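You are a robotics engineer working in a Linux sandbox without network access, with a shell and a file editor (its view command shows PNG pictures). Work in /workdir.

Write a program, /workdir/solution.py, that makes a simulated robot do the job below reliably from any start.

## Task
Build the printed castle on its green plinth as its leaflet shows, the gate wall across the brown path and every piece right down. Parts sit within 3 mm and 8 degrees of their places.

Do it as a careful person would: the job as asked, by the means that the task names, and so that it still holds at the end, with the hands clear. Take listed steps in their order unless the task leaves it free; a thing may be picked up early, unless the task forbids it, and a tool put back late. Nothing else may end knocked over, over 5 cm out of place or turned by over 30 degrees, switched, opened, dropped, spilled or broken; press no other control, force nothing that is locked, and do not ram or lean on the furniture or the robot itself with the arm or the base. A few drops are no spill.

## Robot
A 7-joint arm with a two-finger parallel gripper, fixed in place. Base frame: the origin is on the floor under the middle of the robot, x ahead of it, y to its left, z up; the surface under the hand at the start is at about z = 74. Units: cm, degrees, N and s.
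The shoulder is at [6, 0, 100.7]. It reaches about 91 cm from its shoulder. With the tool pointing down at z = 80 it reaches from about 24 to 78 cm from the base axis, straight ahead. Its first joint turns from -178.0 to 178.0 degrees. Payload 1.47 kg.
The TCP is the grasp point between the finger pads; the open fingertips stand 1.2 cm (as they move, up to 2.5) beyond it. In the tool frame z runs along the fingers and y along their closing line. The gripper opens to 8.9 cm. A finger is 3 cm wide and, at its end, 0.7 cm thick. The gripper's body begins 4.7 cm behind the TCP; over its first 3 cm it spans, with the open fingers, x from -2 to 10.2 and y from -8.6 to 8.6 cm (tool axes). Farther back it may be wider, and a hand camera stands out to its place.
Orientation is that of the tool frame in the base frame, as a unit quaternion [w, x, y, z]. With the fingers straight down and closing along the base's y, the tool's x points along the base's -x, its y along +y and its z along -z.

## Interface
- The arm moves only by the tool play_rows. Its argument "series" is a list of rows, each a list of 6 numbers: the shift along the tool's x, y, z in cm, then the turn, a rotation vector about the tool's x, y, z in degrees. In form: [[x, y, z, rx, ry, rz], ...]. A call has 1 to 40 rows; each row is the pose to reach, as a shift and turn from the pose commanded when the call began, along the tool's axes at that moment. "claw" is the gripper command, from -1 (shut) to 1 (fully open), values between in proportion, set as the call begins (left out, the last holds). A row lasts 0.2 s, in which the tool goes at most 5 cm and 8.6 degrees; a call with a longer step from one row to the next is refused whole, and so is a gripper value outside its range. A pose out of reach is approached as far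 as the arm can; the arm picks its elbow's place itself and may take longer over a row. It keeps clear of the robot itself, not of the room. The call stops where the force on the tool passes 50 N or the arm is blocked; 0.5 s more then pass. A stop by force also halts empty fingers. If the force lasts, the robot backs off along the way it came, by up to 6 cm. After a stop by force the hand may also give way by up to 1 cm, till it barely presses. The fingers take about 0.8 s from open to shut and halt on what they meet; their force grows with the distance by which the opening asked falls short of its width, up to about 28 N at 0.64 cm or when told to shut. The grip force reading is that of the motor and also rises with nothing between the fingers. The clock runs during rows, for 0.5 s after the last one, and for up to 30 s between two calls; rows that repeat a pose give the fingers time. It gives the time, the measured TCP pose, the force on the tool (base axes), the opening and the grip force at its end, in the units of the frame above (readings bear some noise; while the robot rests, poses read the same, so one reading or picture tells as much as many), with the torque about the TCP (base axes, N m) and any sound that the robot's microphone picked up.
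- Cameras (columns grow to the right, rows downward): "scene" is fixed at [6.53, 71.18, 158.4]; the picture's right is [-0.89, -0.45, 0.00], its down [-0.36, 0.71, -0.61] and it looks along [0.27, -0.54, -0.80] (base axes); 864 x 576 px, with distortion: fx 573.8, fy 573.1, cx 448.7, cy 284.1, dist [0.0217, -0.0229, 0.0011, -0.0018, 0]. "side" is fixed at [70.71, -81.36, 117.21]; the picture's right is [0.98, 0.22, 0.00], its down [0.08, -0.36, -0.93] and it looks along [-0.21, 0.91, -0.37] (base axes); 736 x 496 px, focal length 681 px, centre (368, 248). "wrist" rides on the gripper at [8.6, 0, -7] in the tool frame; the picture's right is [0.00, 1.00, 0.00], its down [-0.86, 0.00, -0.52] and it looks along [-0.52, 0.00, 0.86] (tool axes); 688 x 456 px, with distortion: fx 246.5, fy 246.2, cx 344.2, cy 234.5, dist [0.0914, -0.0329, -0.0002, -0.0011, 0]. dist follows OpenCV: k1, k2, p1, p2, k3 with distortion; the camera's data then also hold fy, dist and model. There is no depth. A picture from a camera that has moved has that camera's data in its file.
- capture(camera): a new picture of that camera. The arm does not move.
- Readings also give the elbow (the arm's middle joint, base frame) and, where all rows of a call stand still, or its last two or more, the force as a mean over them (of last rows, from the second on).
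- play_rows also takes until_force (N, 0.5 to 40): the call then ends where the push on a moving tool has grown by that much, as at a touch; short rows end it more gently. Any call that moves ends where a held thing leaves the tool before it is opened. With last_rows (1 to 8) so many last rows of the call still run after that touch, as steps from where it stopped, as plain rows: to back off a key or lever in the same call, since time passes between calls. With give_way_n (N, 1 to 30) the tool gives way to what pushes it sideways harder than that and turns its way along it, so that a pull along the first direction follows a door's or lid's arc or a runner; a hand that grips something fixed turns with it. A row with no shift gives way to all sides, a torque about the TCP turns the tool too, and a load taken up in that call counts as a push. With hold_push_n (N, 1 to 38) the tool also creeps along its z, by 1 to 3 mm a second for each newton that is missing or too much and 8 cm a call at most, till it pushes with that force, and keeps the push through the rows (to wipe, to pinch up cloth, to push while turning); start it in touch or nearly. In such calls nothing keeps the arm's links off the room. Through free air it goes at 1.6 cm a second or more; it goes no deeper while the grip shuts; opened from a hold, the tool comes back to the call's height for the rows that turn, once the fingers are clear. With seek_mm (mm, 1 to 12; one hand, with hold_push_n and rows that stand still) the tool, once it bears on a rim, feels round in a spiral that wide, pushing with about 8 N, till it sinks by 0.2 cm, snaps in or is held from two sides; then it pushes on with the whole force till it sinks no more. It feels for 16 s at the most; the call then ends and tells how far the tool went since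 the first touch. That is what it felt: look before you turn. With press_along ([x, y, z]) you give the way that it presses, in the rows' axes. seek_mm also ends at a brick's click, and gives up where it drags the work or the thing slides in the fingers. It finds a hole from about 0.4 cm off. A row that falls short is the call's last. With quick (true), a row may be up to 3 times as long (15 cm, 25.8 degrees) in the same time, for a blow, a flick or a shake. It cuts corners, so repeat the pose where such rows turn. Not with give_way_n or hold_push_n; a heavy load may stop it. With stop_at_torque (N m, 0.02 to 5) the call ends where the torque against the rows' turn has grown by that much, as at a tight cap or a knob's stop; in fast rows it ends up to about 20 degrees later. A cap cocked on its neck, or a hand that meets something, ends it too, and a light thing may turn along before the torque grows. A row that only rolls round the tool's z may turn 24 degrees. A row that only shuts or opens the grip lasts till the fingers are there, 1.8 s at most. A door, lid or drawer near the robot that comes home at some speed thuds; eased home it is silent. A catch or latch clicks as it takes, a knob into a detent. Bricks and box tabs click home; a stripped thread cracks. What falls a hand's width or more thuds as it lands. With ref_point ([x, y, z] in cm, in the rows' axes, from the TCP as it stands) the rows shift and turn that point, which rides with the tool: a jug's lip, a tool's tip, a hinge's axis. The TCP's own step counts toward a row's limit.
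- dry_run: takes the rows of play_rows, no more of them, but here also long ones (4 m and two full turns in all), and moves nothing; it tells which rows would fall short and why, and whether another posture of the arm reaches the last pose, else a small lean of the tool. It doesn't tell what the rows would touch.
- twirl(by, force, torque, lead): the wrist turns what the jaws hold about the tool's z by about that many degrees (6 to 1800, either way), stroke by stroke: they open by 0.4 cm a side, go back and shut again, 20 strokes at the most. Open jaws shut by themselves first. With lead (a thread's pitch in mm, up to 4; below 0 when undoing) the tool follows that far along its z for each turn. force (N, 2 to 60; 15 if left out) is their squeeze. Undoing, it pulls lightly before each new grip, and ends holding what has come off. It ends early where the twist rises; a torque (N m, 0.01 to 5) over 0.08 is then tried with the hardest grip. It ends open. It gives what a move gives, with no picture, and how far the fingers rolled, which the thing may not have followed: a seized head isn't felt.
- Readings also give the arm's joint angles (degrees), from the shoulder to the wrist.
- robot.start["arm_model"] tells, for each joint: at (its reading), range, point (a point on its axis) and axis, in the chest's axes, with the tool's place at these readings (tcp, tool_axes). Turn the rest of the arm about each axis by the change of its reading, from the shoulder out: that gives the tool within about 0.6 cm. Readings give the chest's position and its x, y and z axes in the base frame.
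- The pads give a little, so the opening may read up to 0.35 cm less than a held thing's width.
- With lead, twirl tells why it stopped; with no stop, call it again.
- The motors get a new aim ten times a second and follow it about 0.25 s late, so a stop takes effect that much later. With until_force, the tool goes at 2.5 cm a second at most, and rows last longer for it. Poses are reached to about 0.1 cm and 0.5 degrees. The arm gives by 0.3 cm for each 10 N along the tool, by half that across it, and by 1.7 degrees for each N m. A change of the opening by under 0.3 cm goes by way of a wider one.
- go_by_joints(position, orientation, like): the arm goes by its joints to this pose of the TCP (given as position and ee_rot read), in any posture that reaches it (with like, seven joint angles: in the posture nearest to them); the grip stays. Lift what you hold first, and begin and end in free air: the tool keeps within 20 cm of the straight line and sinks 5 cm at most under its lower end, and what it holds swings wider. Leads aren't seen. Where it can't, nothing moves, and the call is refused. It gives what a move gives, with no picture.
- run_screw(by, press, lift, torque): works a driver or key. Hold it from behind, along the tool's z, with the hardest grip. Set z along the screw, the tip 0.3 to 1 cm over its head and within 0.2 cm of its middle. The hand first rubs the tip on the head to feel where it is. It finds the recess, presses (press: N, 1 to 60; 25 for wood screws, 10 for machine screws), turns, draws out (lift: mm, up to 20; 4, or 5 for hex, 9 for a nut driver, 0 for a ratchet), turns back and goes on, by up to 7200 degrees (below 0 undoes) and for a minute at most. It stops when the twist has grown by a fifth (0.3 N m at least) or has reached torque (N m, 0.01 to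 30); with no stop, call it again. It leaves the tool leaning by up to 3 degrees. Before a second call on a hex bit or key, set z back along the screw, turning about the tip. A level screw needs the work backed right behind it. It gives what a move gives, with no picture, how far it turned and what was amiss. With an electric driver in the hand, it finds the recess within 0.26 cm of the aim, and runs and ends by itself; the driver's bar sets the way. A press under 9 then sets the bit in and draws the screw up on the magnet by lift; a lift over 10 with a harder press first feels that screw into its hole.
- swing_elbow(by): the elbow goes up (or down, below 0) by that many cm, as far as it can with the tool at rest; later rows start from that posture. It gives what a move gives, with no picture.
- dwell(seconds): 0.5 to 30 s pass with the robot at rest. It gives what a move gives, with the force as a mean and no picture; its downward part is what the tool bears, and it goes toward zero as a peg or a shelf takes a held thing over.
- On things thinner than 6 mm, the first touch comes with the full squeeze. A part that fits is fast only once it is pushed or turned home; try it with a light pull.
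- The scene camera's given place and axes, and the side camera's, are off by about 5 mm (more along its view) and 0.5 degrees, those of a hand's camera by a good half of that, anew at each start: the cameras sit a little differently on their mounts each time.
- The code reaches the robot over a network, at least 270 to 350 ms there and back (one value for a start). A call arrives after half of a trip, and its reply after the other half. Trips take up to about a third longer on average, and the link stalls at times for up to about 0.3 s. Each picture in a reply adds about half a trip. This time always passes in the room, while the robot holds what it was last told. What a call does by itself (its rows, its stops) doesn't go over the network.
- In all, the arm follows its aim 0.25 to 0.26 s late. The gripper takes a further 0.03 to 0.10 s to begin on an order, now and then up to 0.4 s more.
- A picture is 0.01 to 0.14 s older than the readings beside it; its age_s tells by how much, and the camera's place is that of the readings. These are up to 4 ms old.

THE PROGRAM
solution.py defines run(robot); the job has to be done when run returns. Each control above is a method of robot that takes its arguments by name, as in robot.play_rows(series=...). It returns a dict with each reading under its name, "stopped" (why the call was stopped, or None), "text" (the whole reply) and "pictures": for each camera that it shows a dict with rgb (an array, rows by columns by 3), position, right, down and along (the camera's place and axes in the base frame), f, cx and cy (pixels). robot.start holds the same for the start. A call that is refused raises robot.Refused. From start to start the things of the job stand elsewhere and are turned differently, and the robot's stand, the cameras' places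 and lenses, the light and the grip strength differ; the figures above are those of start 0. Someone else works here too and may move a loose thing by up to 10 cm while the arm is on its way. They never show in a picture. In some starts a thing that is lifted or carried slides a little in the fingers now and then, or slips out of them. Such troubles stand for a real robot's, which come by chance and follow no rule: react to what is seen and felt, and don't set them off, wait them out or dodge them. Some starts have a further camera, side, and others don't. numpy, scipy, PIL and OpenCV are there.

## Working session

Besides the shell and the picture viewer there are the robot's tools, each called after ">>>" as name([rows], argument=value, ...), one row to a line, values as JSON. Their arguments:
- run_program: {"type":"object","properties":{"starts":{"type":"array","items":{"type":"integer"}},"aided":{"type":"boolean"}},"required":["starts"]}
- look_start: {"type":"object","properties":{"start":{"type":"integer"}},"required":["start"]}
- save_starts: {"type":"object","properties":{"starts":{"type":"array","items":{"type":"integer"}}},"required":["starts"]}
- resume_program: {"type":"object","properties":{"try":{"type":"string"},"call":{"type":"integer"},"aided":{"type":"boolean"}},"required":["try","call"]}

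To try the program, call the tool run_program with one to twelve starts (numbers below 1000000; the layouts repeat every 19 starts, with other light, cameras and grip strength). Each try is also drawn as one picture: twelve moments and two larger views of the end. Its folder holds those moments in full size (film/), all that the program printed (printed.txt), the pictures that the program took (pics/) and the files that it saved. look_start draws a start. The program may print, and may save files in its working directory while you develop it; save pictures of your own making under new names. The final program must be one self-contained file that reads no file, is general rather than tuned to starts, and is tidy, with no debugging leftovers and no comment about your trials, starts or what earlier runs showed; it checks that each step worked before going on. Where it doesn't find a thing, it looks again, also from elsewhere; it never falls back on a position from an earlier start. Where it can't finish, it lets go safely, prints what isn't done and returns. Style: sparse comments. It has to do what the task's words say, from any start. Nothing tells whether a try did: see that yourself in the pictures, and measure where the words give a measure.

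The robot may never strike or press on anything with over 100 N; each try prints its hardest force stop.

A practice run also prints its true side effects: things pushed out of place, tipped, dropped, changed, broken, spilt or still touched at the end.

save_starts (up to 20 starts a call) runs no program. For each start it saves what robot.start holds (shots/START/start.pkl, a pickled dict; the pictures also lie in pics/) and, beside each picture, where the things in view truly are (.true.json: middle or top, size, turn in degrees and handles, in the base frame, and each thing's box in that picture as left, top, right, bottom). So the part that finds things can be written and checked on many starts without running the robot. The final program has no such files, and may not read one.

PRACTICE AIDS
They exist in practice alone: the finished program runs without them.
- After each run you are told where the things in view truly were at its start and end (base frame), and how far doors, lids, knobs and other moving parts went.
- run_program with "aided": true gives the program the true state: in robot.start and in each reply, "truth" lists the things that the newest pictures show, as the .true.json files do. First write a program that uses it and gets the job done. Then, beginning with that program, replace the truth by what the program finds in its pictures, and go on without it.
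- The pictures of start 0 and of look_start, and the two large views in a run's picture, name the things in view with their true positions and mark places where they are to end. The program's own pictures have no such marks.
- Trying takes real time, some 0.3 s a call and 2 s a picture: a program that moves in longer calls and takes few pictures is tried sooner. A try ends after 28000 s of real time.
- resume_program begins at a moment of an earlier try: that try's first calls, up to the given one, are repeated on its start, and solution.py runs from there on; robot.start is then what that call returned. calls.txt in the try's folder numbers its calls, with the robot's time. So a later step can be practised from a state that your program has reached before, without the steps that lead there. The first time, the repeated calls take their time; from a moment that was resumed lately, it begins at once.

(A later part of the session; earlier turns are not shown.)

>>> run_program(starts=[412,413,414,415,416,417,418,422,424,429,430,431])

```text
start 412: the program ran to its end; ended at 672 s after 354 calls; force stops 0; side effects: castle tower on the floor; picture: runs/031_start412/film.png
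truly, at the start (base frame, cm): castle plinth middle [40.3, 35.3, 75.3], turned -42.0 degrees; round tower middle [32.8, 12.4, 77.9], turned -144.0 degrees; tower battlement middle [23.6, 27.9, 75.2], turned 18.0 degrees; pointed turret middle [10.0, 66.0, 77.0], turned 178.0 degrees; round tower middle [27.6, 46.9, 77.9], turned -112.0 degrees; tower battlement middle [36.5, 57.3, 75.2], turned -87.0 degrees; pointed turret middle [19.6, 36.3, 77.0], turned 67.0 degrees; round tower middle [31.3, 70.1, 77.9], turned -57.0 degrees; tower battlement middle [17.4, 55.3, 75.2], turned -66.0 degrees; pointed turret middle [9.6, 40.9, 77.0], turned -40.0 degrees; round tower middle [24.4, 72.7, 77.9], turned -124.0 degrees; tower battlement middle [4.8, 46.2, 75.2], turned -110.0 degrees; pointed turret middle [27.9, 62.5, 77.0], turned -49.0 degrees; plain wall middle [45.9, 13.8, 76.6], turned -45.0 degrees; plain wall middle [53.5, 22.7, 76.6], turned 73.0 degrees; plain wall middle [64.6, 23.2, 76.6], turned 63.0 degrees
truly, at the end (base frame, cm): castle plinth middle [40.3, 35.3, 75.3], turned -42.0 degrees; round tower middle [70.3, -54.8, 2.2], turned 144.0 degrees; tower battlement middle [23.6, 27.9, 75.2], turned 18.0 degrees; pointed turret middle [10.0, 66.0, 77.0], turned 178.0 degrees; round tower middle [50.8, 35.9, 79.5], turned -42.0 degrees; tower battlement middle [36.5, 57.3, 75.2], turned -87.0 degrees; pointed turret middle [19.6, 36.3, 77.0], turned 67.0 degrees; round tower middle [39.7, 45.9, 79.5], turned -132.0 degrees; tower battlement middle [17.4, 55.3, 75.2], turned -66.0 degrees; pointed turret middle [9.6, 40.9, 77.0], turned -40.0 degrees; round tower middle [29.7, 34.8, 79.5], turned -132.0 degrees; tower battlement middle [4.8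, 46.2, 75.2], turned -110.0 degrees; pointed turret middle [27.9, 62.5, 77.0], turned -49.0 degrees; plain wall middle [45.9, 13.8, 76.6], turned -45.0 degrees; plain wall middle [53.5, 22.7, 76.6], turned 73.0 degrees; plain wall middle [64.6, 23.2, 76.6], turned 63.0 degrees
The tower has slipped out of the fingers.
The tower has slipped out of the fingers.
Setback: the tower can't be lined up with its seat.
The tower has slipped out of the fingers.
Setback: the tower can't be gripped.
Setback: the tower can't be gripped.
Setback: the tower can't be gripped.
Setback: the tower can't be gripped.
Setback: the tower can't be gripped.
Setback: the tower can't be gripped.
Setback: the tower can't be gripped.
Setback: the tower can't be gripped.
Not in place: tower, wall, wall, wall, gate wall, keep, battlement, battlement, battlement, battlement, turret, turret, turret, turret, storey, roof, flag.

start 413: the program ran to its end; ended at 824 s after 451 calls; force stops 0; side effects: none; picture: runs/031_start413/film.png
truly, at the start (base frame, cm): castle plinth middle [42.8, 28.5, 75.3], turned 135.0 degrees; round tower middle [23.8, 33.3, 77.9], turned 24.0 degrees; tower battlement middle [14.7, 46.3, 75.2], turned -144.0 degrees; pointed turret middle [26.7, 46.4, 77.0], turned 33.0 degrees; round tower middle [35.1, 43.4, 77.9], turned 7.0 degrees; tower battlement middle [13.8, 64.2, 75.2], turned -75.0 degrees; pointed turret middle [25.7, 68.2, 77.0], turned 86.0 degrees; round tower middle [45.9, 47.7, 77.9], turned 166.0 degrees; tower battlement middle [32.0, 54.8, 75.2], turned -61.0 degrees; pointed turret middle [20.8, 56.1, 77.0], turned -91.0 degrees; round tower middle [44.9, 56.7, 77.9], turned -42.0 degrees; tower battlement middle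 [37.6, 62.2, 75.2], turned 43.0 degrees; pointed turret middle [63.1, 38.3, 77.0], turned -119.0 degrees; plain wall middle [55.7, 8.8, 76.6], turned -34.0 degrees; plain wall middle [59.2, 17.9, 76.6], turned -171.0 degrees; plain wall middle [75.8, 19.8, 76.6], turned 32.0 degrees
truly, at the end (base frame, cm): castle plinth middle [42.8, 28.5, 75.3], turned 135.0 degrees; round tower middle [53.4, 28.6, 79.5], turned 45.0 degrees; tower battlement middle [42.9, 18.0, 83.8], turned -180.0 degrees; pointed turret middle [42.9, 18.0, 87.1], turned -43.0 degrees; round tower middle [32.2, 28.4, 79.5], turned 45.0 degrees; tower battlement middle [42.7, 39.2, 83.8], turned -90.0 degrees; pointed turret middle [42.7, 39.2, 87.1], turned 135.0 degrees; round tower middle [42.9, 17.9, 79.5], turned -135.0 degrees; tower battlement middle [32.3, 28.5, 83.8], turned -90.0 degrees; pointed turret middle [53.4, 28.6, 87.1], turned -136.0 degrees; round tower middle [42.7, 39.1, 79.5], turned -45.0 degrees; tower battlement middle [53.4, 28.6, 83.8], turned 1.0 degrees; pointed turret middle [32.3, 28.5, 87.1], turned -45.0 degrees; plain wall middle [48.2, 23.3, 78.2], turned 45.0 degrees; plain wall middle [37.6, 23.2, 78.2], turned 135.0 degrees; plain wall middle [37.5, 33.8, 78.2], turned 46.0 degrees
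Setback: the battlement wasn't where it had been.
The castle stands.

start 414: the program ran to its end; ended at 736 s after 413 calls; force stops 0; side effects: none; picture: runs/031_start414/film.png
truly, at the start (base frame, cm): castle plinth middle [54.9, 22.9, 75.3], turned -46.0 degrees; round tower middle [30.8, 21.3, 77.9], turned -90.0 degrees; tower battlement middle [22.5, 40.2, 75.2], turned 68.0 degrees; pointed turret middle [38.1, 52.6, 77.0], turned -109.0 degrees; round tower middle [44.4, 33.7, 77.9], turned 130.0 degrees; tower battlement middle [50.8, 41.5, 75.2], turned -21.0 degrees; pointed turret middle [33.6, 33.9, 77.0], turned 86.0 degrees; round tower middle [22.1, 28.9, 77.9], turned 119.0 degrees; tower battlement middle [53.0, 57.2, 75.2], turned -98.0 degrees; pointed turret middle [17.8, 51.2, 77.0], turned -29.0 degrees; round tower middle [38.4, 13.6, 77.9], turned -98.0 degrees; tower battlement middle [43.9, 47.5, 75.2], turned -22.0 degrees; pointed turret middle [41.4, 58.9, 77.0], turned 27.0 degrees; plain wall middle [62.5, -0.8, 76.6], turned -46.0 degrees; plain wall middle [73.0, 11.3, 76.6], turned 142.0 degrees; plain wall middle [65.8, 4.2, 76.6], turned 155.0 degrees
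truly, at the end (base frame, cm): castle plinth middle [54.9, 22.9, 75.3], turned -46.0 degrees; round tower middle [44.3, 23.0, 79.5], turned -45.0 degrees; tower battlement middle [44.4, 23.0, 83.8], turned 44.0 degrees; pointed turret middle [55.2, 33.5, 87.1], turned -136.0 degrees; round tower middle [65.6, 22.7, 79.5], turned 134.0 degrees; tower battlement middle [65.6, 22.8, 83.8], turned -91.0 degrees; pointed turret middle [65.6, 22.8, 87.1], turned 44.0 degrees; round tower middle [54.8, 12.3, 79.5], turned 134.0 degrees; tower battlement middle [54.8, 12.3, 83.8], turned -91.0 degrees; pointed turret middle [54.8, 12.3, 87.1], turned -47.0 degrees; round tower middle [55.1, 33.5, 79.5], turned -46.0 degrees; tower battlement middle [55.1, 33.5, 83.8], turned -91.0 degrees; pointed turret middle [44.4, 23.0, 87.1], turned -46.0 degrees; plain wall middle [60.2, 17.5, 78.2], turned 44.0 degrees; plain wall middle [60.3, 28.1, 78.2], turned 134.0 degrees; plain wall middle [49.8, 28.3, 78.2], turned -136.0 degrees
The castle stands.

start 415: the program ran to its end; ended at 567 s after 289 calls; force stops 0; side effects: none; picture: runs/031_start415/film.png
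truly, at the start (base frame, cm): castle plinth middle [52.5, 16.9, 75.3], turned -50.0 degrees; round tower middle [39.0, 7.1, 77.9], turned -5.0 degrees; tower battlement middle [30.5, 20.8, 75.2], turned -62.0 degrees; pointed turret middle [21.4, 48.0, 77.0], turned 41.0 degrees; round tower middle [47.5, 56.4, 77.9], turned 133.0 degrees; tower battlement middle [13.1, 32.4, 75.2], turned -52.0 degrees; pointed turret middle [39.5, 60.2, 77.0], turned -91.0 degrees; round tower middle [32.8, 31.8, 77.9], turned 20.0 degrees; tower battlement middle [33.6, 46.4, 75.2], turned 161.0 degrees; pointed turret middle [41.5, 50.6, 77.0], turned 66.0 degrees; round tower middle [62.9, 30.8, 77.9], turned 111.0 degrees; tower battlement middle [47.3, 43.3, 75.2], turned 84.0 degrees; pointed turret middle [23.1, 39.5, 77.0], turned 54.0 degrees; plain wall middle [59.9, -6.4, 76.6], turned -48.0 degrees; plain wall middle [66.3, -2.9, 76.6], turned -35.0 degrees; plain wall middle [70.0, 4.5, 76.6], turned 114.0 degrees
truly, at the end (base frame, cm): castle plinth middle [52.5, 16.9, 75.3], turned -50.0 degrees; round tower middle [63.1, 16.0, 79.5], turned 40.0 degrees; tower battlement middle [30.5, 20.8, 75.2], turned -62.0 degrees; pointed turret middle [21.4, 48.0, 77.0], turned 41.0 degrees; round tower middle [51.7, 6.3, 79.5], turned 130.0 degrees; tower battlement middle [13.1, 32.4, 75.2], turned -52.0 degrees; pointed turret middle [39.5, 60.2, 77.0], turned -91.0 degrees; round tower middle [42.0, 17.7, 79.5], turned 41.0 degrees; tower battlement middle [33.6, 46.4, 75.2], turned 161.0 degrees; pointed turret middle [41.5, 50.6, 77.0], turned 66.0 degrees; round tower middle [53.4, 27.5, 79.5], turned 130.0 degrees; tower battlement middle [47.3, 43.3,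 75.2], turned 84.0 degrees; pointed turret middle [23.1, 39.5, 77.0], turned 54.0 degrees; plain wall middle [57.4, 11.3, 78.2], turned 41.0 degrees; plain wall middle [47.8, 22.6, 78.2], turned -139.0 degrees; plain wall middle [58.3, 21.7, 78.2], turned 131.0 degrees
The wall has slipped out of the fingers.
Setback: the keep wasn't where it had been.
Setback: the keep can't be gripped.
Setback: the keep can't be gripped.
Setback: the keep can't be gripped.
Setback: the keep can't be gripped.
Setback: the keep can't be gripped.
Setback: the keep can't be gripped.
Setback: the keep can't be gripped.
Not in place: keep, battlement, battlement, battlement, battlement, turret, turret, turret, turret, storey, roof, flag.

start 416: the program ran to its end; ended at 2123 s after 1073 calls; force stops 0; side effects: none; picture: runs/031_start416/film.png
truly, at the start (base frame, cm): castle plinth middle [56.2, 15.2, 75.3], turned -45.0 degrees; round tower middle [37.8, 21.3, 77.9], turned 173.0 degrees; tower battlement middle [17.0, 32.8, 75.2], turned -47.0 degrees; pointed turret middle [33.9, 28.8, 77.0], turned 11.0 degrees; round tower middle [39.2, 40.5, 77.9], turned 74.0 degrees; tower battlement middle [20.4, 42.3, 75.2], turned -179.0 degrees; pointed turret middle [22.9, 26.3, 77.0], turned -44.0 degrees; round tower middle [32.6, 14.2, 77.9], turned -80.0 degrees; tower battlement middle [27.9, 33.9, 75.2], turned -134.0 degrees; pointed turret middle [49.0, 54.9, 77.0], turned -109.0 degrees; round tower middle [72.5, 22.4, 77.9], turned 43.0 degrees; tower battlement middle [48.7, 33.4, 75.2], turned -165.0 degrees; pointed turret middle [34.4, 56.1, 77.0], turned 179.0 degrees; plain wall middle [66.3, -10.6, 76.6], turned -163.0 degrees;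 plain wall middle [72.8, 2.3, 76.6], turned -34.0 degrees; plain wall middle [78.6, 14.3, 76.6], turned -29.0 degrees
truly, at the end (base frame, cm): castle plinth middle [56.2, 15.2, 75.3], turned -45.0 degrees; round tower middle [37.8, 21.3, 77.9], turned 173.0 degrees; tower battlement middle [17.0, 32.8, 75.2], turned -47.0 degrees; pointed turret middle [33.9, 28.8, 77.0], turned 11.0 degrees; round tower middle [39.2, 40.5, 77.9], turned 74.0 degrees; tower battlement middle [20.4, 42.3, 75.2], turned -179.0 degrees; pointed turret middle [22.9, 26.3, 77.0], turned -44.0 degrees; round tower middle [32.6, 14.2, 77.9], turned -80.0 degrees; tower battlement middle [27.9, 33.9, 75.2], turned -134.0 degrees; pointed turret middle [49.0, 54.9, 77.0], turned -109.0 degrees; round tower middle [72.5, 22.4, 77.9], turned 43.0 degrees; tower battlement middle [48.7, 33.4, 75.2], turned -165.0 degrees; pointed turret middle [34.4, 56.1, 77.0], turned 179.0 degrees; plain wall middle [66.3, -10.6, 76.6], turned -163.0 degrees; plain wall middle [72.8, 2.3, 76.6], turned -34.0 degrees; plain wall middle [78.6, 14.3, 76.6], turned -29.0 degrees
Setback: the battlement isn't to be seen.
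Setback: the battlement isn't to be seen.
Setback: the battlement isn't to be seen.
Setback: the battlement isn't to be seen.
Setback: the battlement isn't to be seen.
Setback: the battlement isn't to be seen.
Not in place: tower, tower, tower, tower, wall, wall, wall, gate wall, keep, battlement, battlement, battlement, battlement, turret, turret, turret, turret, storey, roof, flag.

start 417: the program ran to its end; ended at 800 s after 433 calls; force stops 0; side effects: none; picture: runs/031_start417/film.png
truly, at the start (base frame, cm): castle plinth middle [51.6, 25.3, 75.3], turned -40.0 degrees; round tower middle [18.5, 53.5, 77.9], turned 111.0 degrees; tower battlement middle [30.2, 29.8, 75.2], turned 56.0 degrees; pointed turret middle [23.7, 40.7, 77.0], turned 44.0 degrees; round tower middle [31.5, 17.5, 77.9], turned -111.0 degrees; tower battlement middle [7.8, 37.5, 75.2], turned 143.0 degrees; pointed turret middle [27.5, 46.4, 77.0], turned 87.0 degrees; round tower middle [18.3, 32.1, 77.9], turned 70.0 degrees; tower battlement middle [35.7, 37.7, 75.2], turned 58.0 degrees; pointed turret middle [11.4, 44.3, 77.0], turned 34.0 degrees; round tower middle [44.9, 60.6, 77.9], turned 143.0 degrees; tower battlement middle [48.6, 48.2, 75.2], turned -49.0 degrees; pointed turret middle [29.5, 63.4, 77.0], turned -152.0 degrees; plain wall middle [60.8, 2.2, 76.6], turned -56.0 degrees; plain wall middle [63.9, 6.9, 76.6], turned -36.0 degrees; plain wall middle [77.7, 15.2, 76.6], turned 55.0 degrees
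truly, at the end (base frame, cm): castle plinth middle [51.6, 25.3, 75.3], turned -40.0 degrees; round tower middle [41.1, 24.4, 79.5], turned 140.0 degrees; tower battlement middle [50.8, 35.9, 83.8], turned 50.0 degrees; pointed turret middle [50.8, 35.9, 87.1], turned 49.0 degrees; round tower middle [62.3, 26.3, 79.5], turned -130.0 degrees; tower battlement middle [52.7, 14.8, 83.8], turned 50.0 degrees; pointed turret middle [62.3, 26.3, 87.1], turned 49.0 degrees; round tower middle [50.7, 35.9, 79.5], turned 140.0 degrees; tower battlement middle [62.3, 26.3, 83.8], turned 50.0 degrees; pointed turret middle [52.7, 14.8, 87.1], turned -42.0 degrees; round tower middle [52.7, 14.8, 79.5], turned 140.0 degrees; tower battlement middle [41.2, 24.4, 83.8], turned -130.0 degrees; pointed turret middle [41.2, 24.4, 87.1], turned 140.0 degrees; plain wall middle [56.5, 31.0, 78.2], turned -40.0 degrees; plain wall middle [46.0, 30.1, 78.2], turned 50.0 degrees; plain wall middle [57.5, 20.6, 78.2], turned 50.0 degrees
The castle stands.

start 418: the program ran to its end; ended at 907 s after 466 calls; force stops 0; side effects: none; picture: runs/031_start418/film.png
truly, at the start (base frame, cm): castle plinth middle [52.7, 18.7, 75.3], turned -45.0 degrees; round tower middle [57.8, 33.9, 77.9], turned -142.0 degrees; tower battlement middle [31.3, 44.1, 75.2], turned -144.0 degrees; pointed turret middle [33.2, 22.5, 77.0], turned 98.0 degrees; round tower middle [36.4, 10.1, 77.9], turned -122.0 degrees; tower battlement middle [27.2, 30.8, 75.2], turned 112.0 degrees; pointed turret middle [15.8, 31.5, 77.0], turned 42.0 degrees; round tower middle [39.7, 48.3, 77.9], turned -69.0 degrees; tower battlement middle [36.0, 34.4, 75.2], turned 120.0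 degrees; pointed turret middle [19.4, 47.3, 77.0], turned -81.0 degrees; round tower middle [48.6, 41.0, 77.9], turned -91.0 degrees; tower battlement middle [32.8, 56.2, 75.2], turned -174.0 degrees; pointed turret middle [8.7, 37.2, 77.0], turned -121.0 degrees; plain wall middle [64.4, -8.7, 76.6], turned 127.0 degrees; plain wall middle [68.6, -2.7, 76.6], turned 124.0 degrees; plain wall middle [74.9, 12.0, 76.6], turned 79.0 degrees
truly, at the end (base frame, cm): castle plinth middle [52.7, 18.7, 75.3], turned -45.0 degrees; round tower middle [63.3, 18.7, 79.5], turned -135.0 degrees; tower battlement middle [42.2, 18.8, 83.8], turned -179.0 degrees; pointed turret middle [63.4, 18.8, 87.1], turned 135.0 degrees; round tower middle [52.7, 29.3, 79.5], turned -135.0 degrees; tower battlement middle [52.8, 29.4, 83.8], turned 90.0 degrees; pointed turret middle [52.8, 29.3, 87.1], turned -45.0 degrees; round tower middle [52.7, 8.1, 79.5], turned -45.0 degrees; tower battlement middle [63.3, 18.8, 83.8], turned 90.0 degrees; pointed turret middle [42.2, 18.8, 87.1], turned -135.0 degrees; round tower middle [42.1, 18.7, 79.5], turned -135.0 degrees; tower battlement middle [52.8, 8.2, 83.8], turned 135.0 degrees; pointed turret middle [52.8, 8.2, 87.1], turned 134.0 degrees; plain wall middle [58.0, 13.4, 78.2], turned -135.0 degrees; plain wall middle [47.5, 24.0, 78.2], turned -135.0 degrees; plain wall middle [58.1, 24.0, 78.2], turned -45.0 degrees
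Setback: the tower wasn't where it had been.
The castle stands.

start 422: the program ran to its end; ended at 902 s after 477 calls; force stops 0; side effects: none; picture: runs/031_start422/film.png
truly, at the start (base frame, cm): castle plinth middle [59.8, 25.8, 75.3], turned -45.0 degrees; round tower middle [46.5, 37.6, 77.9], turned -18.0 degrees; tower battlement middle [36.9, 29.6, 75.2], turned -72.0 degrees; pointed turret middle [41.1, 21.2, 77.0], turned 158.0 degrees; round tower middle [29.6, 35.8, 77.9], turned 160.0 degrees; tower battlement middle [67.8, 43.2, 75.2], turned 112.0 degrees; pointed turret middle [34.8, 53.2, 77.0], turned 158.0 degrees; round tower middle [53.2, 64.2, 77.9], turned 150.0 degrees; tower battlement middle [41.0, 44.0, 75.2], turned -55.0 degrees; pointed turret middle [24.7, 42.0, 77.0], turned -95.0 degrees; round tower middle [57.0, 46.1, 77.9], turned 168.0 degrees; tower battlement middle [51.4, 53.7, 75.2], turned -142.0 degrees; pointed turret middle [24.3, 57.0, 77.0], turned -40.0 degrees; plain wall middle [70.2, 6.5, 76.6], turned 135.0 degrees; plain wall middle [73.5, 11.0, 76.6], turned -50.0 degrees; plain wall middle [88.9, 17.7, 76.6], turned -59.0 degrees
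truly, at the end (base frame, cm): castle plinth middle [59.8, 25.8, 75.3], turned -45.0 degrees; round tower middle [70.4, 25.8, 79.5], turned 45.0 degrees; tower battlement middle [70.4, 25.9, 83.8], turned -90.0 degrees; pointed turret middle [70.4, 25.9, 87.1], turned -135.0 degrees; round tower middle [49.2, 25.9, 79.5], turned -135.0 degrees; tower battlement middle [59.8, 15.3, 83.8], turned 46.0 degrees; pointed turret middle [59.8, 36.5, 87.1], turned 135.0 degrees; round tower middle [59.8, 15.2, 79.5], turned 135.0 degrees; tower battlement middle [59.8, 36.5, 83.8], turned -90.0 degrees; pointed turret middle [49.2, 25.9, 87.1], turned -135.0 degrees; round tower middle [59.8, 36.5, 79.5], turned -135.0 degrees; tower battlement middle [49.2, 25.9, 83.8], turned -180.0 degrees; pointed turret middle [59.9, 15.3, 87.1], turned -136.0 degrees; plain wall middle [54.5, 31.2, 78.2], turned -135.0 degrees; plain wall middle [65.1, 31.2, 78.2], turned -45.0 degrees; plain wall middle [65.1, 20.6, 78.2], turned 45.0 degrees
Setback: the turret wasn't where it had been.
The castle stands.

start 424: the program ran to its end; ended at 813 s after 454 calls; force stops 0; side effects: none; picture: runs/031_start424/film.png
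truly, at the start (base frame, cm): castle plinth middle [55.5, 11.0, 75.3], turned -90.0 degrees; round tower middle [74.0, 38.0, 77.9], turned -73.0 degrees; tower battlement middle [64.8, 36.7, 75.2], turned -98.0 degrees; pointed turret middle [68.4, 26.8, 77.0], turned 72.0 degrees; round tower middle [38.0, 15.2, 77.9], turned -141.0 degrees; tower battlement middle [45.4, 52.4, 75.2], turned 79.0 degrees; pointed turret middle [70.6, 47.4, 77.0], turned 75.0 degrees; round tower middle [39.8, 39.3, 77.9], turned -61.0 degrees; tower battlement middle [53.8, 38.4, 75.2], turned 161.0 degrees; pointed turret middle [38.4, 22.7, 77.0], turned -37.0 degrees; round tower middle [56.0, 27.9, 77.9], turned -163.0 degrees; tower battlement middle [70.5, 8.4, 75.2], turned -91.0 degrees; pointed turret middle [54.7, 47.0, 77.0], turned 129.0 degrees; plain wall middle [38.8, -0.3, 76.6], turned -107.0 degrees; plain wall middle [54.0, -16.2, 76.6], turned -47.0 degrees; plain wall middle [61.5, -12.6, 76.6], turned -83.0 degrees
truly, at the end (base frame, cm): castle plinth middle [55.5, 11.0, 75.3], turned -90.0 degrees; round tower middle [48.0, 3.6, 79.5], turned -90.0 degrees; tower battlement middle [48.1, 18.6, 83.8], turned -135.0 degrees; pointed turret middle [63.1, 18.6, 87.1], turned 1.0 degrees; round tower middle [63.0, 18.5, 79.5], turned -180.0 degrees; tower battlement middle [48.1, 3.6, 83.8], turned 45.0 degrees; pointed turret middle [48.1, 3.6, 87.1], turned 1.0 degrees; round tower middle [48.0, 18.6, 79.5], turned -90.0 degrees; tower battlement middle [63.1, 18.6, 83.8], turned 135.0 degrees; pointed turret middle [63.1, 3.5, 87.1], turned -90.0 degrees; round tower middle [63.0, 3.6, 79.5], turned 179.0 degrees; tower battlement middle [63.1,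 3.5, 83.8], turned -90.0 degrees; pointed turret middle [48.1, 18.6, 87.1], turned 90.0 degrees; plain wall middle [63.0, 11.1, 78.2], turned -90.0 degrees; plain wall middle [55.6, 18.6, 78.2], turned 0.0 degrees; plain wall middle [55.6, 3.6, 78.2], turned 0.0 degrees
The storey has slipped out of the fingers.
The storey has slipped out of the fingers.
The castle stands.

start 429: the program ran to its end; ended at 876 s after 456 calls; force stops 0; side effects: none; picture: runs/031_start429/film.png
truly, at the start (base frame, cm): castle plinth middle [50.2, 30.8, 75.3], turned -41.0 degrees; round tower middle [28.7, 32.4, 77.9], turned -164.0 degrees; tower battlement middle [46.3, 11.6, 75.2], turned 125.0 degrees; pointed turret middle [21.0, 44.6, 77.0], turned -27.0 degrees; round tower middle [33.9, 23.1, 77.9], turned -152.0 degrees; tower battlement middle [45.3, 54.5, 75.2], turned 39.0 degrees; pointed turret middle [34.7, 53.3, 77.0], turned -54.0 degrees; round tower middle [10.9, 40.8, 77.9], turned -49.0 degrees; tower battlement middle [25.4, 67.5, 75.2], turned -173.0 degrees; pointed turret middle [6.0, 48.7, 77.0], turned 93.0 degrees; round tower middle [31.6, 41.7, 77.9], turned -64.0 degrees; tower battlement middle [22.3, 36.5, 75.2], turned -135.0 degrees; pointed turret middle [27.5, 47.5, 77.0], turned 122.0 degrees; plain wall middle [57.5, 11.2, 76.6], turned -38.0 degrees; plain wall middle [66.6, 13.4, 76.6], turned -71.0 degrees; plain wall middle [69.6, 25.0, 76.6], turned -1.0 degrees
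truly, at the end (base frame, cm): castle plinth middle [50.2, 30.8, 75.3], turned -41.0 degrees; round tower middle [49.6, 41.4, 79.5], turned -131.0 degrees; tower battlement middle [60.8, 31.5, 83.8], turned 139.0 degrees; pointed turret middle [39.8, 30.1, 87.1], turned -41.0 degrees; round tower middle [60.8, 31.4, 79.5], turned -131.0 degrees; tower battlement middle [49.6, 41.3, 83.8], turned 49.0 degrees; pointed turret middle [60.9, 31.5, 87.1], turned -42.0 degrees; round tower middle [50.9, 20.2, 79.5], turned -41.0 degrees; tower battlement middle [51.0, 20.2, 83.8], turned 139.0 degrees; pointed turret middle [51.0, 20.3, 87.1], turned 48.0 degrees; round tower middle [39.7, 30.1, 79.5], turned -41.0 degrees; tower battlement middle [39.7, 30.1, 83.8], turned -176.0 degrees; pointed turret middle [49.6, 41.4, 87.1], turned 137.0 degrees; plain wall middle [44.7, 35.8, 78.2], turned 49.0 degrees; plain wall middle [55.9, 25.8, 78.2], turned 49.0 degrees; plain wall middle [55.2, 36.3, 78.2], turned -41.0 degrees
Setback: the fingers didn't get hold of the battlement.
The castle stands.

start 430: the program ran to its end; ended at 929 s after 496 calls; force stops 0; side effects: none; picture: runs/031_start430/film.png
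truly, at the start (base frame, cm): castle plinth middle [56.0, 22.8, 75.3], turned -45.0 degrees; round tower middle [36.3, 48.2, 77.9], turned 0.0 degrees; tower battlement middle [46.3, 8.3, 75.2], turned -128.0 degrees; pointed turret middle [21.6, 51.4, 77.0], turned -108.0 degrees; round tower middle [49.5, 57.6, 77.9], turned 72.0 degrees; tower battlement middle [33.4, 35.5, 75.2], turned -94.0 degrees; pointed turret middle [20.2, 40.9, 77.0], turned -19.0 degrees; round tower middle [40.9, 15.9, 77.9], turned 175.0 degrees; tower battlement middle [29.5, 43.5, 75.2], turned 42.0 degrees; pointed turret middle [37.4, 25.5, 77.0], turned 108.0 degrees; round tower middle [44.4, 38.3, 77.9], turned 62.0 degrees; tower battlement middle [39.4, 61.9, 75.2], turned -180.0 degrees; pointed turret middle [69.4, 33.5, 77.0], turned 58.0 degrees; plain wall middle [65.9, -2.0, 76.6], turned -21.0 degrees; plain wall middle [70.8, 8.0, 76.6], turned -59.0 degrees; plain wall middle [78.1, 15.2, 76.6], turned -42.0 degrees
truly, at the end (base frame, cm): castle plinth middle [56.1, 22.8, 75.3], turned -45.0 degrees; round tower middle [45.5, 22.9, 79.5], turned 45.0 degrees; tower battlement middle [66.7, 22.7, 83.8], turned 179.0 degrees; pointed turret middle [56.1, 12.3, 87.1], turned -136.0 degrees; round tower middle [56.0, 12.2, 79.5], turned 135.0 degrees; tower battlement middle [56.2, 33.4, 83.8], turned -135.0 degrees; pointed turret middle [45.6, 22.9, 87.1], turned -45.0 degrees; round tower middle [66.7, 22.8, 79.5], turned -135.0 degrees; tower battlement middle [45.5, 22.9, 83.8], turned 0.0 degrees; pointed turret middle [66.6, 22.7, 87.1], turned -45.0 degrees; round tower middle [56.2, 33.4, 79.5], turned 135.0 degrees; tower battlement middle [56.1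, 12.2, 83.8], turned 135.0 degrees; pointed turret middle [56.2, 33.4, 87.1], turned 134.0 degrees; plain wall middle [50.8, 28.2, 78.2], turned 45.0 degrees; plain wall middle [61.5, 28.1, 78.2], turned -45.0 degrees; plain wall middle [61.4, 17.6, 78.2], turned 45.0 degrees
Setback: the keep wasn't where it had been.
The castle stands.

start 431: the program ran to its end; ended at 834 s after 440 calls; force stops 0; side effects: none; picture: runs/031_start431/film.png
truly, at the start (base frame, cm): castle plinth middle [40.3, 35.3, 75.3], turned -42.0 degrees; round tower middle [32.8, 12.4, 77.9], turned -144.0 degrees; tower battlement middle [23.6, 27.9, 75.2], turned 18.0 degrees; pointed turret middle [10.0, 66.0, 77.0], turned 178.0 degrees; round tower middle [27.6, 46.9, 77.9], turned -112.0 degrees; tower battlement middle [36.5, 57.3, 75.2], turned -87.0 degrees; pointed turret middle [19.6, 36.3, 77.0], turned 67.0 degrees; round tower middle [31.3, 70.1, 77.9], turned -57.0 degrees; tower battlement middle [17.4, 55.3, 75.2], turned -66.0 degrees; pointed turret middle [9.6, 40.9, 77.0], turned -40.0 degrees; round tower middle [24.4, 72.7, 77.9], turned -124.0 degrees; tower battlement middle [4.8, 46.2, 75.2], turned -110.0 degrees; pointed turret middle [27.9, 62.5, 77.0], turned -49.0 degrees; plain wall middle [45.9, 13.8, 76.6], turned -45.0 degrees; plain wall middle [53.5, 22.7, 76.6], turned 73.0 degrees; plain wall middle [64.6, 23.2, 76.6], turned 63.0 degrees
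truly, at the end (base frame, cm): castle plinth middle [40.3, 35.3, 75.3], turned -42.0 degrees; round tower middle [39.7, 45.9, 79.5], turned -132.0 degrees; tower battlement middle [50.9, 36.0, 83.8], turned 48.0 degrees; pointed turret middle [41.0, 24.8, 87.1], turned 139.0 degrees; round tower middle [50.9, 36.0, 79.5], turned -42.0 degrees; tower battlement middle [39.7, 46.0, 83.8], turned -132.0 degrees; pointed turret middle [51.0, 36.0, 87.1], turned 48.0 degrees; round tower middle [29.7, 34.7, 79.5], turned -132.0 degrees; tower battlement middle [29.8, 34.7, 83.8], turned -87.0 degrees; pointed turret middle [29.8, 34.8, 87.1], turned -43.0 degrees; round tower middle [40.9, 24.8, 79.5], turned -132.0 degrees; tower battlement middle [40.9, 24.8, 83.8], turned -176.0 degrees; pointed turret middle [39.7, 46.0, 87.1], turned -42.0 degrees; plain wall middle [34.8, 40.3, 78.2], turned 48.0 degrees; plain wall middle [45.3, 40.9, 78.2], turned -42.0 degrees; plain wall middle [46.0, 30.4, 78.2], turned 48.0 degrees
Setback: the turret wasn't where it had been.
The castle stands.
```

```bash
cd /workdir; awk '{print $1,$4,$NF}' /tmp/memlog.txt | sort -k2 -n | tail -3; pkill -f memlog; grep -v " play \| look " runs/031_start412/trace.txt | sed -n '/mount/,$p' | cut -c1-190 | head -150
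```

```text
01:58:41 2959 n=25
01:58:21 2961 n=25
02:00:21 2961 n=25
 157 mount [-0.23, 0.01, -0.12] [-0.12, -0.34, -0.01] 0.75 <40.20 35.19 74.00 yaw 48.3 tilt 0.0>
 159 dump 0109
 163 STEP tower 2.52 <27.48 46.70 74.00 yaw -21.8 tilt 0.0> [0.00 0.00] 6.60
 168 confirm tower 0.81 [0.03, 0.06, 0.0] -0.12
 173 confirm tower 0.57 [-0.05, 0.07, 0.0] -0.15
 173 miss [0.21, -0.03, -0.2]
 177 gripped 0.57 [0.01, 0.01, -0.02] [-0.08, -0.3, -0.04]
 189 held tower [0.66 0.63 0.56] [0.0, 0.0, 0.09] [0.0, -0.0, 0.01] 
 189 castle <40.13 35.21 74.00 yaw -41.7 tilt 0.0> 0.81 0.91 440
 189 error [-0.14, -0.07, 8.48] [0.24, -0.29, -0.37]
 194 held tower [0.65 0.62 0.56] [0.0, 0.0, 0.04] [-0.0, 0.0, -0.01] 
 194 castle <40.11 35.21 74.00 yaw -41.8 tilt 0.0> 0.70 0.83 806
 194 error [0.07, -0.13, 1.43] [-0.16, -0.08, 0.22]
 199 held tower [0.65 0.62 0.55] [0.0, 0.0, -0.0] [-0.0, 0.0, 0.0] 
 199 castle <40.11 35.22 74.00 yaw -41.8 tilt 0.0> 0.70 0.83 805
 199 error [0.0, 0.07, 1.4] [0.16, 0.29, 0.18]
 201 push 4 [0.03, 0.0, 0.12] [1.2, -1.0, -0.2]
 201 seated tower [0.05, 0.05, 0.12] [1.56, 0.05, -0.2]
 206 stays tower 0.81 295 [0.1, 0.07, 0.16] [0.03, -0.0, 0.33]
 206 dump 0141
 206 STEP tower 3.68 <32.71 12.23 74.00 yaw 35.7 tilt 0.0> [-15.00 0.00] 6.60
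 213 confirm tower 0.73 [0.0, 0.05, 0.0] 0.30
 218 confirm tower 0.59 [-0.05, -0.01, 0.0] -0.65
 218 miss [0.0, -0.04, -0.02]
 222 gripped 0.69 [0.06, 0.02, -0.02] [0.16, -0.28, -0.22]
 224 TROUBLE slip tower <32.82 12.13 85.49 yaw 35.8 tilt 0.5>
 224 dump 0158
 244 castle <40.20 35.27 74.00 yaw -41.6 tilt 0.0> 0.77 0.87 1267
 244 stays tower 0.00 0 [-0.0, -0.0, -0.0] [-0.0, -0.0, -0.0]
 244 stays tower 0.00 0 [0.0, -0.0, -0.0] [-0.0, -0.0, 0.0]
 244 stays turret 0.98 134 [-0.05, 0.2, -0.01] [0.13, 0.25, 0.24]
 244 stays wall 0.81 540 [0.18, 0.14, -0.06] [0.06, 0.18, -0.05]
 244 stays roof 0.68 754 [0.15, 0.0, 0.12] [-0.44, -1.43, 0.41]
 244 stays battlement 0.74 775 [-0.01, 0.13, -0.01] [0.48, 0.44, 0.34]
 244 stays wall 0.75 1203 [0.13, 0.07, 0.03] [0.17, -0.3, -0.05]
 244 stays wall 0.82 1418 [0.13, 0.03, 0.04] [-0.14, -0.34, -0.06]
 245 candidate peak tower [32.61, 11.25, 77.81] 0.63
 248 candidate fallen tower <32.90 11.60 74.04 yaw -53.8 tilt 0.1> 0.99 0.74
 248 candidate fallen tower <32.97 11.63 81.63 yaw -53.8 tilt 179.1> 0.81 0.53
 249 candidate fallen tower <32.90 11.59 74.04 yaw 36.2 tilt 0.0> 0.99 0.75
 250 candidate fallen tower <32.94 11.62 81.50 yaw 36.2 tilt 179.6> 0.72 0.52
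 250 candidate fallen tower <32.89 11.60 74.05 yaw 36.1 tilt 0.0> 0.99 0.74
 251 candidate fallen tower <33.00 11.66 81.57 yaw 35.9 tilt 178.7> 0.76 0.50
 252 candidate fallen tower <32.90 11.59 74.04 yaw 36.1 tilt 0.0> 0.99 0.75
 252 candidate fallen tower <32.97 11.67 81.63 yaw 36.0 tilt 178.9> 0.80 0.51
 253 candidate fallen tower <32.90 11.60 74.04 yaw 126.2 tilt 0.1> 0.99 0.75
 253 candidate fallen tower <32.96 11.58 81.64 yaw 126.4 tilt 179.2> 0.81 0.51
 253 candidate fallen tower <32.90 11.59 74.04 yaw -143.9 tilt 0.0> 0.99 0.75
 254 candidate fallen tower <33.00 11.66 81.65 yaw -143.8 tilt 178.7> 0.81 0.51
 254 found tower <32.90 11.59 74.00 yaw -143.9 tilt 0.0> 0.00
 254 dump 0178
 254 STEP tower 3.77 <32.90 11.59 74.00 yaw -143.9 tilt 0.0> [165.00 0.00] 6.60
 263 confirm tower 0.76 [-0.01, -0.02, 0.0] -0.14
 268 confirm tower 0.55 [-0.14, -0.08, 0.0] 1.53
 268 miss [0.19, -0.0, 0.03]
 272 gripped 0.61 [0.09, 0.01, -0.03] [0.17, -0.13, 0.46]
 275 TROUBLE slip tower <32.95 11.62 85.35 yaw -143.7 tilt 0.4>
 275 dump 0200
 299 castle <40.20 35.25 74.00 yaw -41.6 tilt 0.0> 0.76 0.87 1275
 299 stays tower 0.00 0 [0.0, 0.0, 0.0] [0.0, 0.0, 0.0]
 299 stays tower 0.00 0 [0.0, 0.0, 0.0] [0.0, -0.0, 0.0]
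 299 stays turret 0.97 134 [-0.04, 0.17, 0.0] [0.22, 0.37, 0.34]
 299 stays wall 0.80 558 [0.13, 0.14, -0.04] [0.2, 0.13, -0.06]
 299 stays roof 0.71 806 [0.13, -0.01, 0.11] [-0.44, -0.97, 0.4]
 299 stays battlement 0.75 768 [-0.0, 0.1, 0.01] [0.36, 0.43, 0.29]
 299 stays wall 0.77 1161 [0.11, 0.07, 0.04] [0.24, -0.22, 0.02]
 299 stays wall 0.80 1397 [0.1, 0.03, 0.04] [-0.09, -0.19, -0.14]
 299 candidate peak tower [40.95, 25.26, 75.09] 0.27
 302 candidate fallen tower <48.01 24.63 83.10 yaw -29.1 tilt 148.4> -141.78 0.12
 302 candidate fallen tower <43.98 24.89 76.44 yaw -28.9 tilt 30.9> -159.15 0.13
 302 candidate fallen tower <48.35 25.01 82.47 yaw -34.1 tilt 142.9> -150.12 0.10
 303 candidate fallen tower <43.60 25.66 76.42 yaw -29.3 tilt 39.7> -171.95 0.13
 303 candidate fallen tower <49.11 25.09 81.83 yaw -33.5 tilt 125.9> -160.46 0.11
 303 candidate fallen tower <42.86 24.60 77.25 yaw 68.8 tilt 52.5> -176.73 0.11
 303 candidate fallen tower <44.66 22.15 83.51 yaw -18.2 tilt 159.1> -178.50 0.10
 304 candidate fallen tower <44.07 24.66 76.25 yaw -30.7 tilt 20.9> -208.12 0.09
 304 candidate fallen tower <42.13 22.85 78.28 yaw 25.0 tilt 67.7> -187.38 0.13
 304 candidate fallen tower <49.16 26.42 80.89 yaw -168.0 tilt 116.1> -181.22 0.12
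 305 candidate fallen tower <43.68 21.74 83.21 yaw -116.5 tilt 156.7> -213.09 0.11
 305 candidate fallen tower <44.34 25.01 76.16 yaw -98.2 tilt 23.1> -205.34 0.11
 305 candidate peak tower [11.68, 1.7, 75.92] 0.27
 306 candidate fallen tower <11.43 -0.34 76.46 yaw 122.0 tilt 89.3> 0.97 0.16
 307 candidate fallen tower <7.21 5.50 75.86 yaw -57.4 tilt 90.3> 0.84 0.14
 307 candidate fallen tower <11.21 -0.43 75.98 yaw 125.9 tilt 90.1> 0.89 0.17
 307 candidate fallen tower <6.95 5.55 76.19 yaw -52.4 tilt 90.4> 0.94 0.16
 307 candidate fallen tower <11.11 -0.69 76.05 yaw 29.0 tilt 88.7> 0.92 0.16
 308 candidate fallen tower <7.89 5.68 76.61 yaw 30.8 tilt 89.9> 0.95 0.15
 308 candidate fallen tower <7.66 5.71 76.74 yaw -55.0 tilt 92.1> 0.96 0.15
 308 candidate fallen tower <11.23 -0.65 75.90 yaw 124.0 tilt 87.6> 0.86 0.15
 308 candidate fallen tower <11.46 -0.31 76.69 yaw 118.9 tilt 92.2> 0.97 0.15
 308 candidate fallen tower <7.81 5.78 76.36 yaw -61.5 tilt 88.9> 0.96 0.14
 309 candidate fallen tower <7.82 5.63 76.90 yaw -151.6 tilt 93.4> 0.96 0.15
 309 candidate fallen tower <11.41 -0.61 76.10 yaw -157.6 tilt 84.4> 0.93 0.15
 309 candidate peak tower [12.23, 4.35, 78.26] 0.24
 310 candidate fallen tower <11.40 -0.33 76.19 yaw 125.7 tilt 88.1> 0.97 0.16
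 310 candidate fallen tower <6.98 5.53 76.11 yaw -53.4 tilt 91.1> 0.89 0.16
 310 candidate fallen tower <11.42 -0.11 76.42 yaw 125.3 tilt 89.5> 0.96 0.16
 310 candidate fallen tower <7.35 5.60 76.55 yaw -53.1 tilt 90.8> 0.96 0.16
 311 candidate fallen tower <11.38 -0.43 76.51 yaw 30.2 tilt 89.7> 0.96 0.17
 311 candidate fallen tower <7.95 5.54 75.87 yaw -59.6 tilt 89.8> 0.86 0.16
 311 candidate fallen tower <7.55 5.21 76.22 yaw -145.8 tilt 89.5> 0.96 0.13
 311 candidate fallen tower <11.37 -0.47 76.34 yaw 121.9 tilt 89.8> 0.97 0.16
 311 candidate fallen tower <11.36 -0.27 76.39 yaw 122.1 tilt 87.5> 0.97 0.16
 311 candidate fallen tower <7.64 5.59 76.47 yaw -58.2 tilt 93.0> 0.93 0.14
 312 candidate fallen tower <7.61 5.63 76.92 yaw -52.6 tilt 93.0> 0.95 0.17
 312 candidate fallen tower <11.85 -0.42 75.68 yaw -151.4 tilt 85.2> 0.79 0.17
 312 candidate peak tower [22.06, 16.27, 82.76] 0.23
 313 candidate fallen tower <15.90 8.73 84.40 yaw -38.0 tilt 105.1> 1.13 0.13
 313 candidate fallen tower <18.18 15.51 82.71 yaw -38.3 tilt 74.4> 1.07 0.15
 313 candidate fallen tower <17.21 13.00 87.46 yaw 138.7 tilt 173.5> 1.01 0.16
 313 candidate fallen tower <16.71 13.40 80.19 yaw 138.5 tilt 5.8> 0.94 0.16
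 314 candidate fallen tower <14.90 9.33 84.03 yaw 48.1 tilt 104.8> 1.04 0.15
 314 candidate fallen tower <19.76 14.92 83.19 yaw -131.9 tilt 75.3> 0.94 0.18
 314 candidate fallen tower <15.60 12.59 86.43 yaw 120.4 tilt 155.5> 0.99 0.15
 314 candidate fallen tower <18.21 11.10 79.42 yaw 125.5 tilt 24.4> 0.94 0.14
 314 candidate fallen tower <15.82 12.38 86.10 yaw -175.0 tilt 158.1> 1.01 0.16
 314 candidate fallen tower <18.77 12.89 78.89 yaw -134.0 tilt 21.2> 0.89 0.16
 314 candidate fallen tower <15.90 12.69 86.16 yaw -170.1 tilt 155.4> 0.97 0.17
 315 candidate fallen tower <19.02 12.60 79.02 yaw -165.3 tilt 23.4> 0.88 0.18
 315 candidate peak tower [40.21, 32.93, 78.67] 0.21
 316 candidate fallen tower <45.14 39.58 82.08 yaw -50.1 tilt 64.9> 0.00 0.00
 316 candidate fallen tower <43.26 33.00 85.46 yaw -40.7 tilt 115.1> 0.00 0.00
 316 candidate fallen tower <45.24 40.39 81.80 yaw -41.3 tilt 66.3> 0.00 0.00
 316 candidate fallen tower <42.76 32.93 85.13 yaw 90.0 tilt 113.7> 0.00 0.00
 316 candidate fallen tower <42.81 32.90 85.40 yaw 66.2 tilt 116.0> 0.00 0.00
 316 candidate fallen tower <45.37 40.48 82.07 yaw -177.1 tilt 64.0> 0.00 0.00
 316 candidate fallen tower <43.58 40.69 81.85 yaw -171.5 tilt 64.1> 0.00 0.00
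 316 candidate fallen tower <42.72 32.92 85.43 yaw -49.0 tilt 115.9> 0.00 0.00
 316 candidate fallen tower <43.60 33.75 85.37 yaw -29.5 tilt 115.2> 0.00 0.00
 316 candidate fallen tower <45.38 39.81 82.05 yaw -96.6 tilt 64.8> 0.00 0.00
 316 candidate fallen tower <42.70 34.00 85.27 yaw -56.7 tilt 125.9> -4.08 0.00
 316 candidate fallen tower <40.97 40.87 81.46 yaw -121.7 tilt 56.1> 0.11 0.00
 330 swing t=241.3 F=[-1.0, 0.2, -0.2] op=8.88 g=0 q=[82, 4, -34, 128, 3, 48, -149] stop=None ['out of reach, approached as far as the arm can: row 1']
 337 swing t=248.5 F=[-0.1, -0.9, -0.2] op=8.88 g=0 q=[71, 15, -23, 113, 7, 53, -56] stop=None ['out of reach, approached as far as the arm can: row 1']
 355 castle <40.19 35.19 74.00 yaw -41.6 tilt 0.0> 0.72 0.86 2991
 355 stays tower 0.73 780 [-0.0, -0.0, 0.04] [-0.13, 0.01, 0.08]
 355 stays tower 0.12 782 [0.03, -0.04, 0.02] [-0.55, -0.22, -0.16]
 355 stays turret 0.83 334 [-0.0, 0.09, 0.08] [0.07, 0.39, 0.38]
 355 stays wall 0.71 2049 [0.08, 0.01, 0.07] [-0.27, -0.2, -0.25]
 355 stays roof 0.71 806 [0.13, -0.01, 0.11] [-0.44, -0.97, 0.4]
 355 stays battlement 0.72 1675 [0.03, 0.0, 0.1] [-0.28, 0.41, 0.44]
 355 stays wall 0.75 1714 [0.08, 0.07, 0.11] [0.27, -0.02, 0.07]
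 355 stays keep 0.83 720 [0.13, 0.07, 0.03] [0.02, -0.14, -0.27]
 355 stays wall 0.80 1397 [0.1, 0.03, 0.04] [-0.09, -0.19, -0.14]
 356 stays battlement 0.73 1039 [0.07, 0.15, -0.01] [0.25, 0.05, -0.87]
 356 candidate peak tower [16.88, 22.04, 81.14] 0.31
 356 candidate peak tower [10.2, 2.19, 75.32] 0.30
 358 candidate fallen tower <13.27 -2.77 76.27 yaw 121.1 tilt 90.6> 0.99 0.16
 358 candidate fallen tower <9.18 3.37 75.87 yaw -57.0 tilt 89.7> 0.85 0.15
 359 candidate fallen tower <9.12 3.67 76.14 yaw -54.0 tilt 89.3> 0.96 0.16
```

View /workdir/runs/031_start412/film.png

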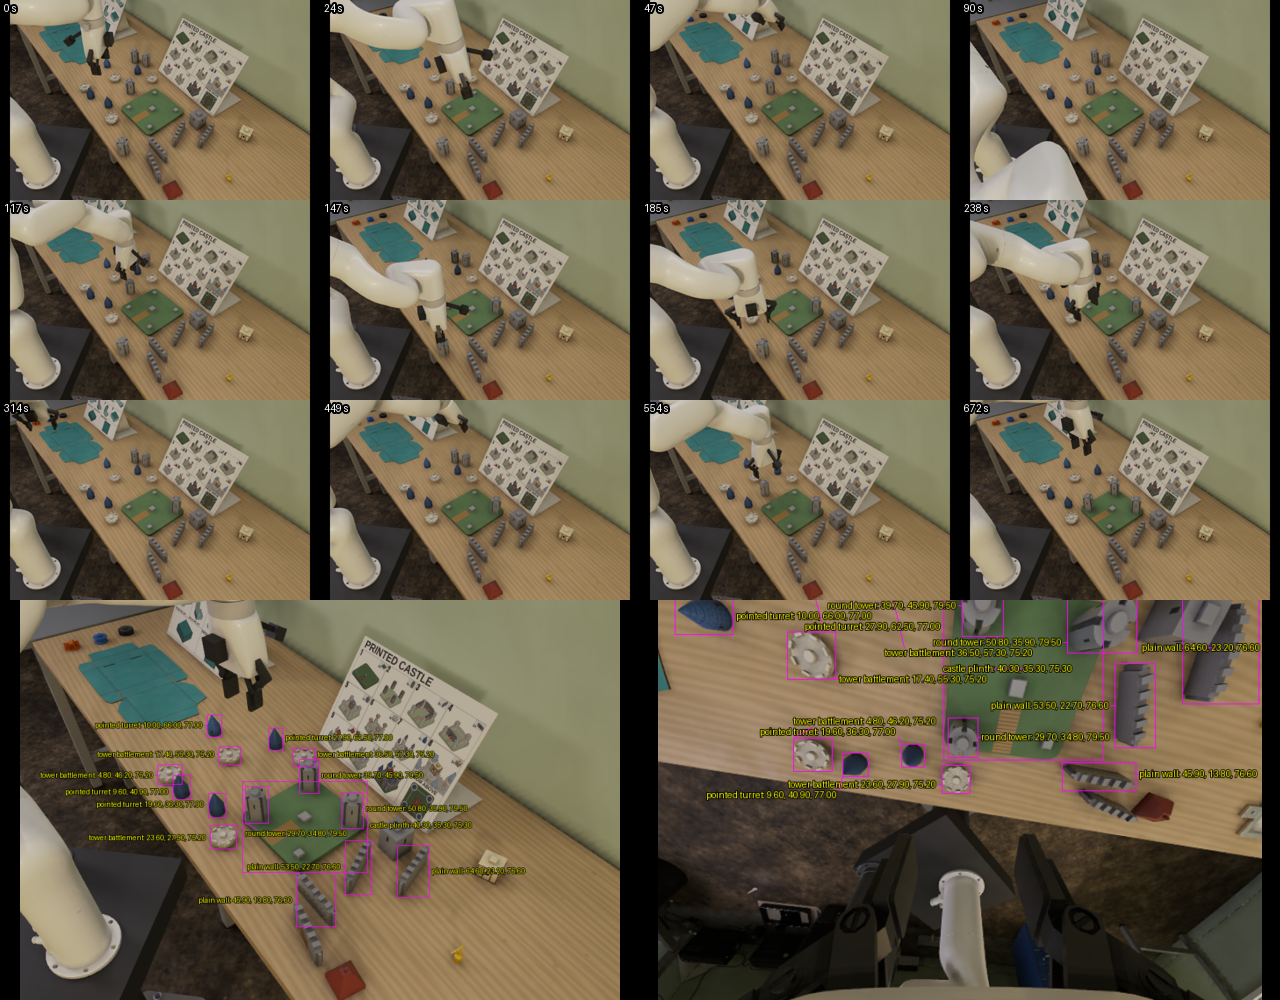

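```bash
cd /workdir && grep -B2 "TROUBLE slip" runs/031_start412/trace.txt | cut -c1-330; echo; grep -v " play \| look \|candidate" runs/031_start415/trace.txt | sed -n '/STEP gate/,$p' | cut -c1-190 | tail -70
```

```text
 222 gripped 0.69 [0.06, 0.02, -0.02] [0.16, -0.28, -0.22]
 224 play 31 [39.45, 45.8, 91.47] [-6.69, -33.71, -0.44] {} t=158.7 F=[-0.1, -0.3, 0.4] op=0.00 g=21 q=[32, -32, -8, 156, -4, 56, 7] stop=stopped in row 8: the held thing left the tool; the commanded pose is now the measured one ['stopped in row 8: the held thing left the tool; the commanded pose is now the measured one']
 224 TROUBLE slip tower <32.82 12.13 85.49 yaw 35.8 tilt 0.5>
--
 272 gripped 0.61 [0.09, 0.01, -0.03] [0.17, -0.13, 0.46]
 275 play 31 [39.68, 45.95, 91.4] [-6.63, -34.29, -0.57] {} t=200.6 F=[0.9, 0.6, -0.3] op=0.00 g=22 q=[32, -32, -9, 156, -6, 56, 7] stop=stopped in row 9: the held thing left the tool; the commanded pose is now the measured one ['heard: thud', 'stopped in row 9: the held thing left the tool; the commanded pose is now the measure
 275 TROUBLE slip tower <32.95 11.62 85.35 yaw -143.7 tilt 0.4>
--
 673 dump 0544
 677 play 17 [24.84, 46.2, 92.38] [-0.17, -0.22, -2.49] {} t=550.0 F=[-0.3, -0.1, -1.4] op=1.97 g=28 q=[56, 5, 14, 125, -11, 43, 45] stop=None ['mean force: [-0.37, 0.1, -1.18]']
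 677 TROUBLE slip tower <24.73 45.96 84.16 yaw -41.6 tilt 0.3>

 640 STEP gate wall 4.44 <60.91 -14.67 74.00 yaw 140.6 tilt 0.0> [180.00 0.00] 3.60
 645 confirm wall 0.86 [0.0, 0.02, 0.0] -0.03
 648 confirm wall 0.74 [-0.06, 0.04, 0.0] -0.01
 648 miss [0.03, 0.09, 0.02]
 653 gripped 0.84 [-0.02, 0.01, -0.02] [0.29, 0.13, -0.01]
 666 held wall [0.81 0.78 0.65] [0.0, -0.0, 0.0] [0.0, 0.0, -0.01] 
 666 castle <52.49 16.93 74.00 yaw -49.6 tilt 0.0> 0.64 0.82 204
 666 error [-0.04, 0.05, 10.32] [0.19, -0.13, 0.34]
 671 held wall [0.81 0.78 0.65] [0.0, -0.0, -0.0] [0.0, 0.0, -0.01] 
 671 castle <52.50 16.95 74.00 yaw -49.6 tilt 0.0> 0.61 0.79 417
 671 error [0.01, 0.07, 7.44] [-0.22, 0.14, -0.2]
 680 push 4 [0.08, -0.04, 0.09] [-0.3, -0.7, -0.1]
 680 seated gate wall [0.08, 0.04, 0.09] [0.34, -0.68, -0.1]
 686 stays wall 0.90 182 [0.02, -0.01, -0.04] [0.33, 0.36, 0.02]
 686 dump 0527
 686 NOTE move keep <88.08 13.16 74.00 yaw 66.6 tilt 0.0> 0 2.85 [-8.43 40.00] [30.00 40.00] <59.20 -9.80 74.00 yaw 120.0 tilt 0.0>
 692 confirm keep 0.05 [-0.5, 0.37, 0.0] 3.10
 692 TROUBLE the keep wasn't where it had been
 692 dump 0534
 698 stays roof 0.81 411 [-0.05, -0.09, 0.09] [-0.32, 0.21, -0.21]
 699 found keep <93.81 14.22 74.00 yaw 61.4 tilt 0.0> 0.00
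 699 dump 0538
 703 TROUBLE the keep can't be gripped
 703 dump 0538
 706 TROUBLE the keep can't be gripped
 706 dump 0538
 709 TROUBLE the keep can't be gripped
 709 dump 0538
 715 TROUBLE the keep can't be gripped
 715 dump 0538
 719 TROUBLE the keep can't be gripped
 719 dump 0538
 728 TROUBLE the keep can't be gripped
 728 dump 0538
 732 TROUBLE the keep can't be gripped
```

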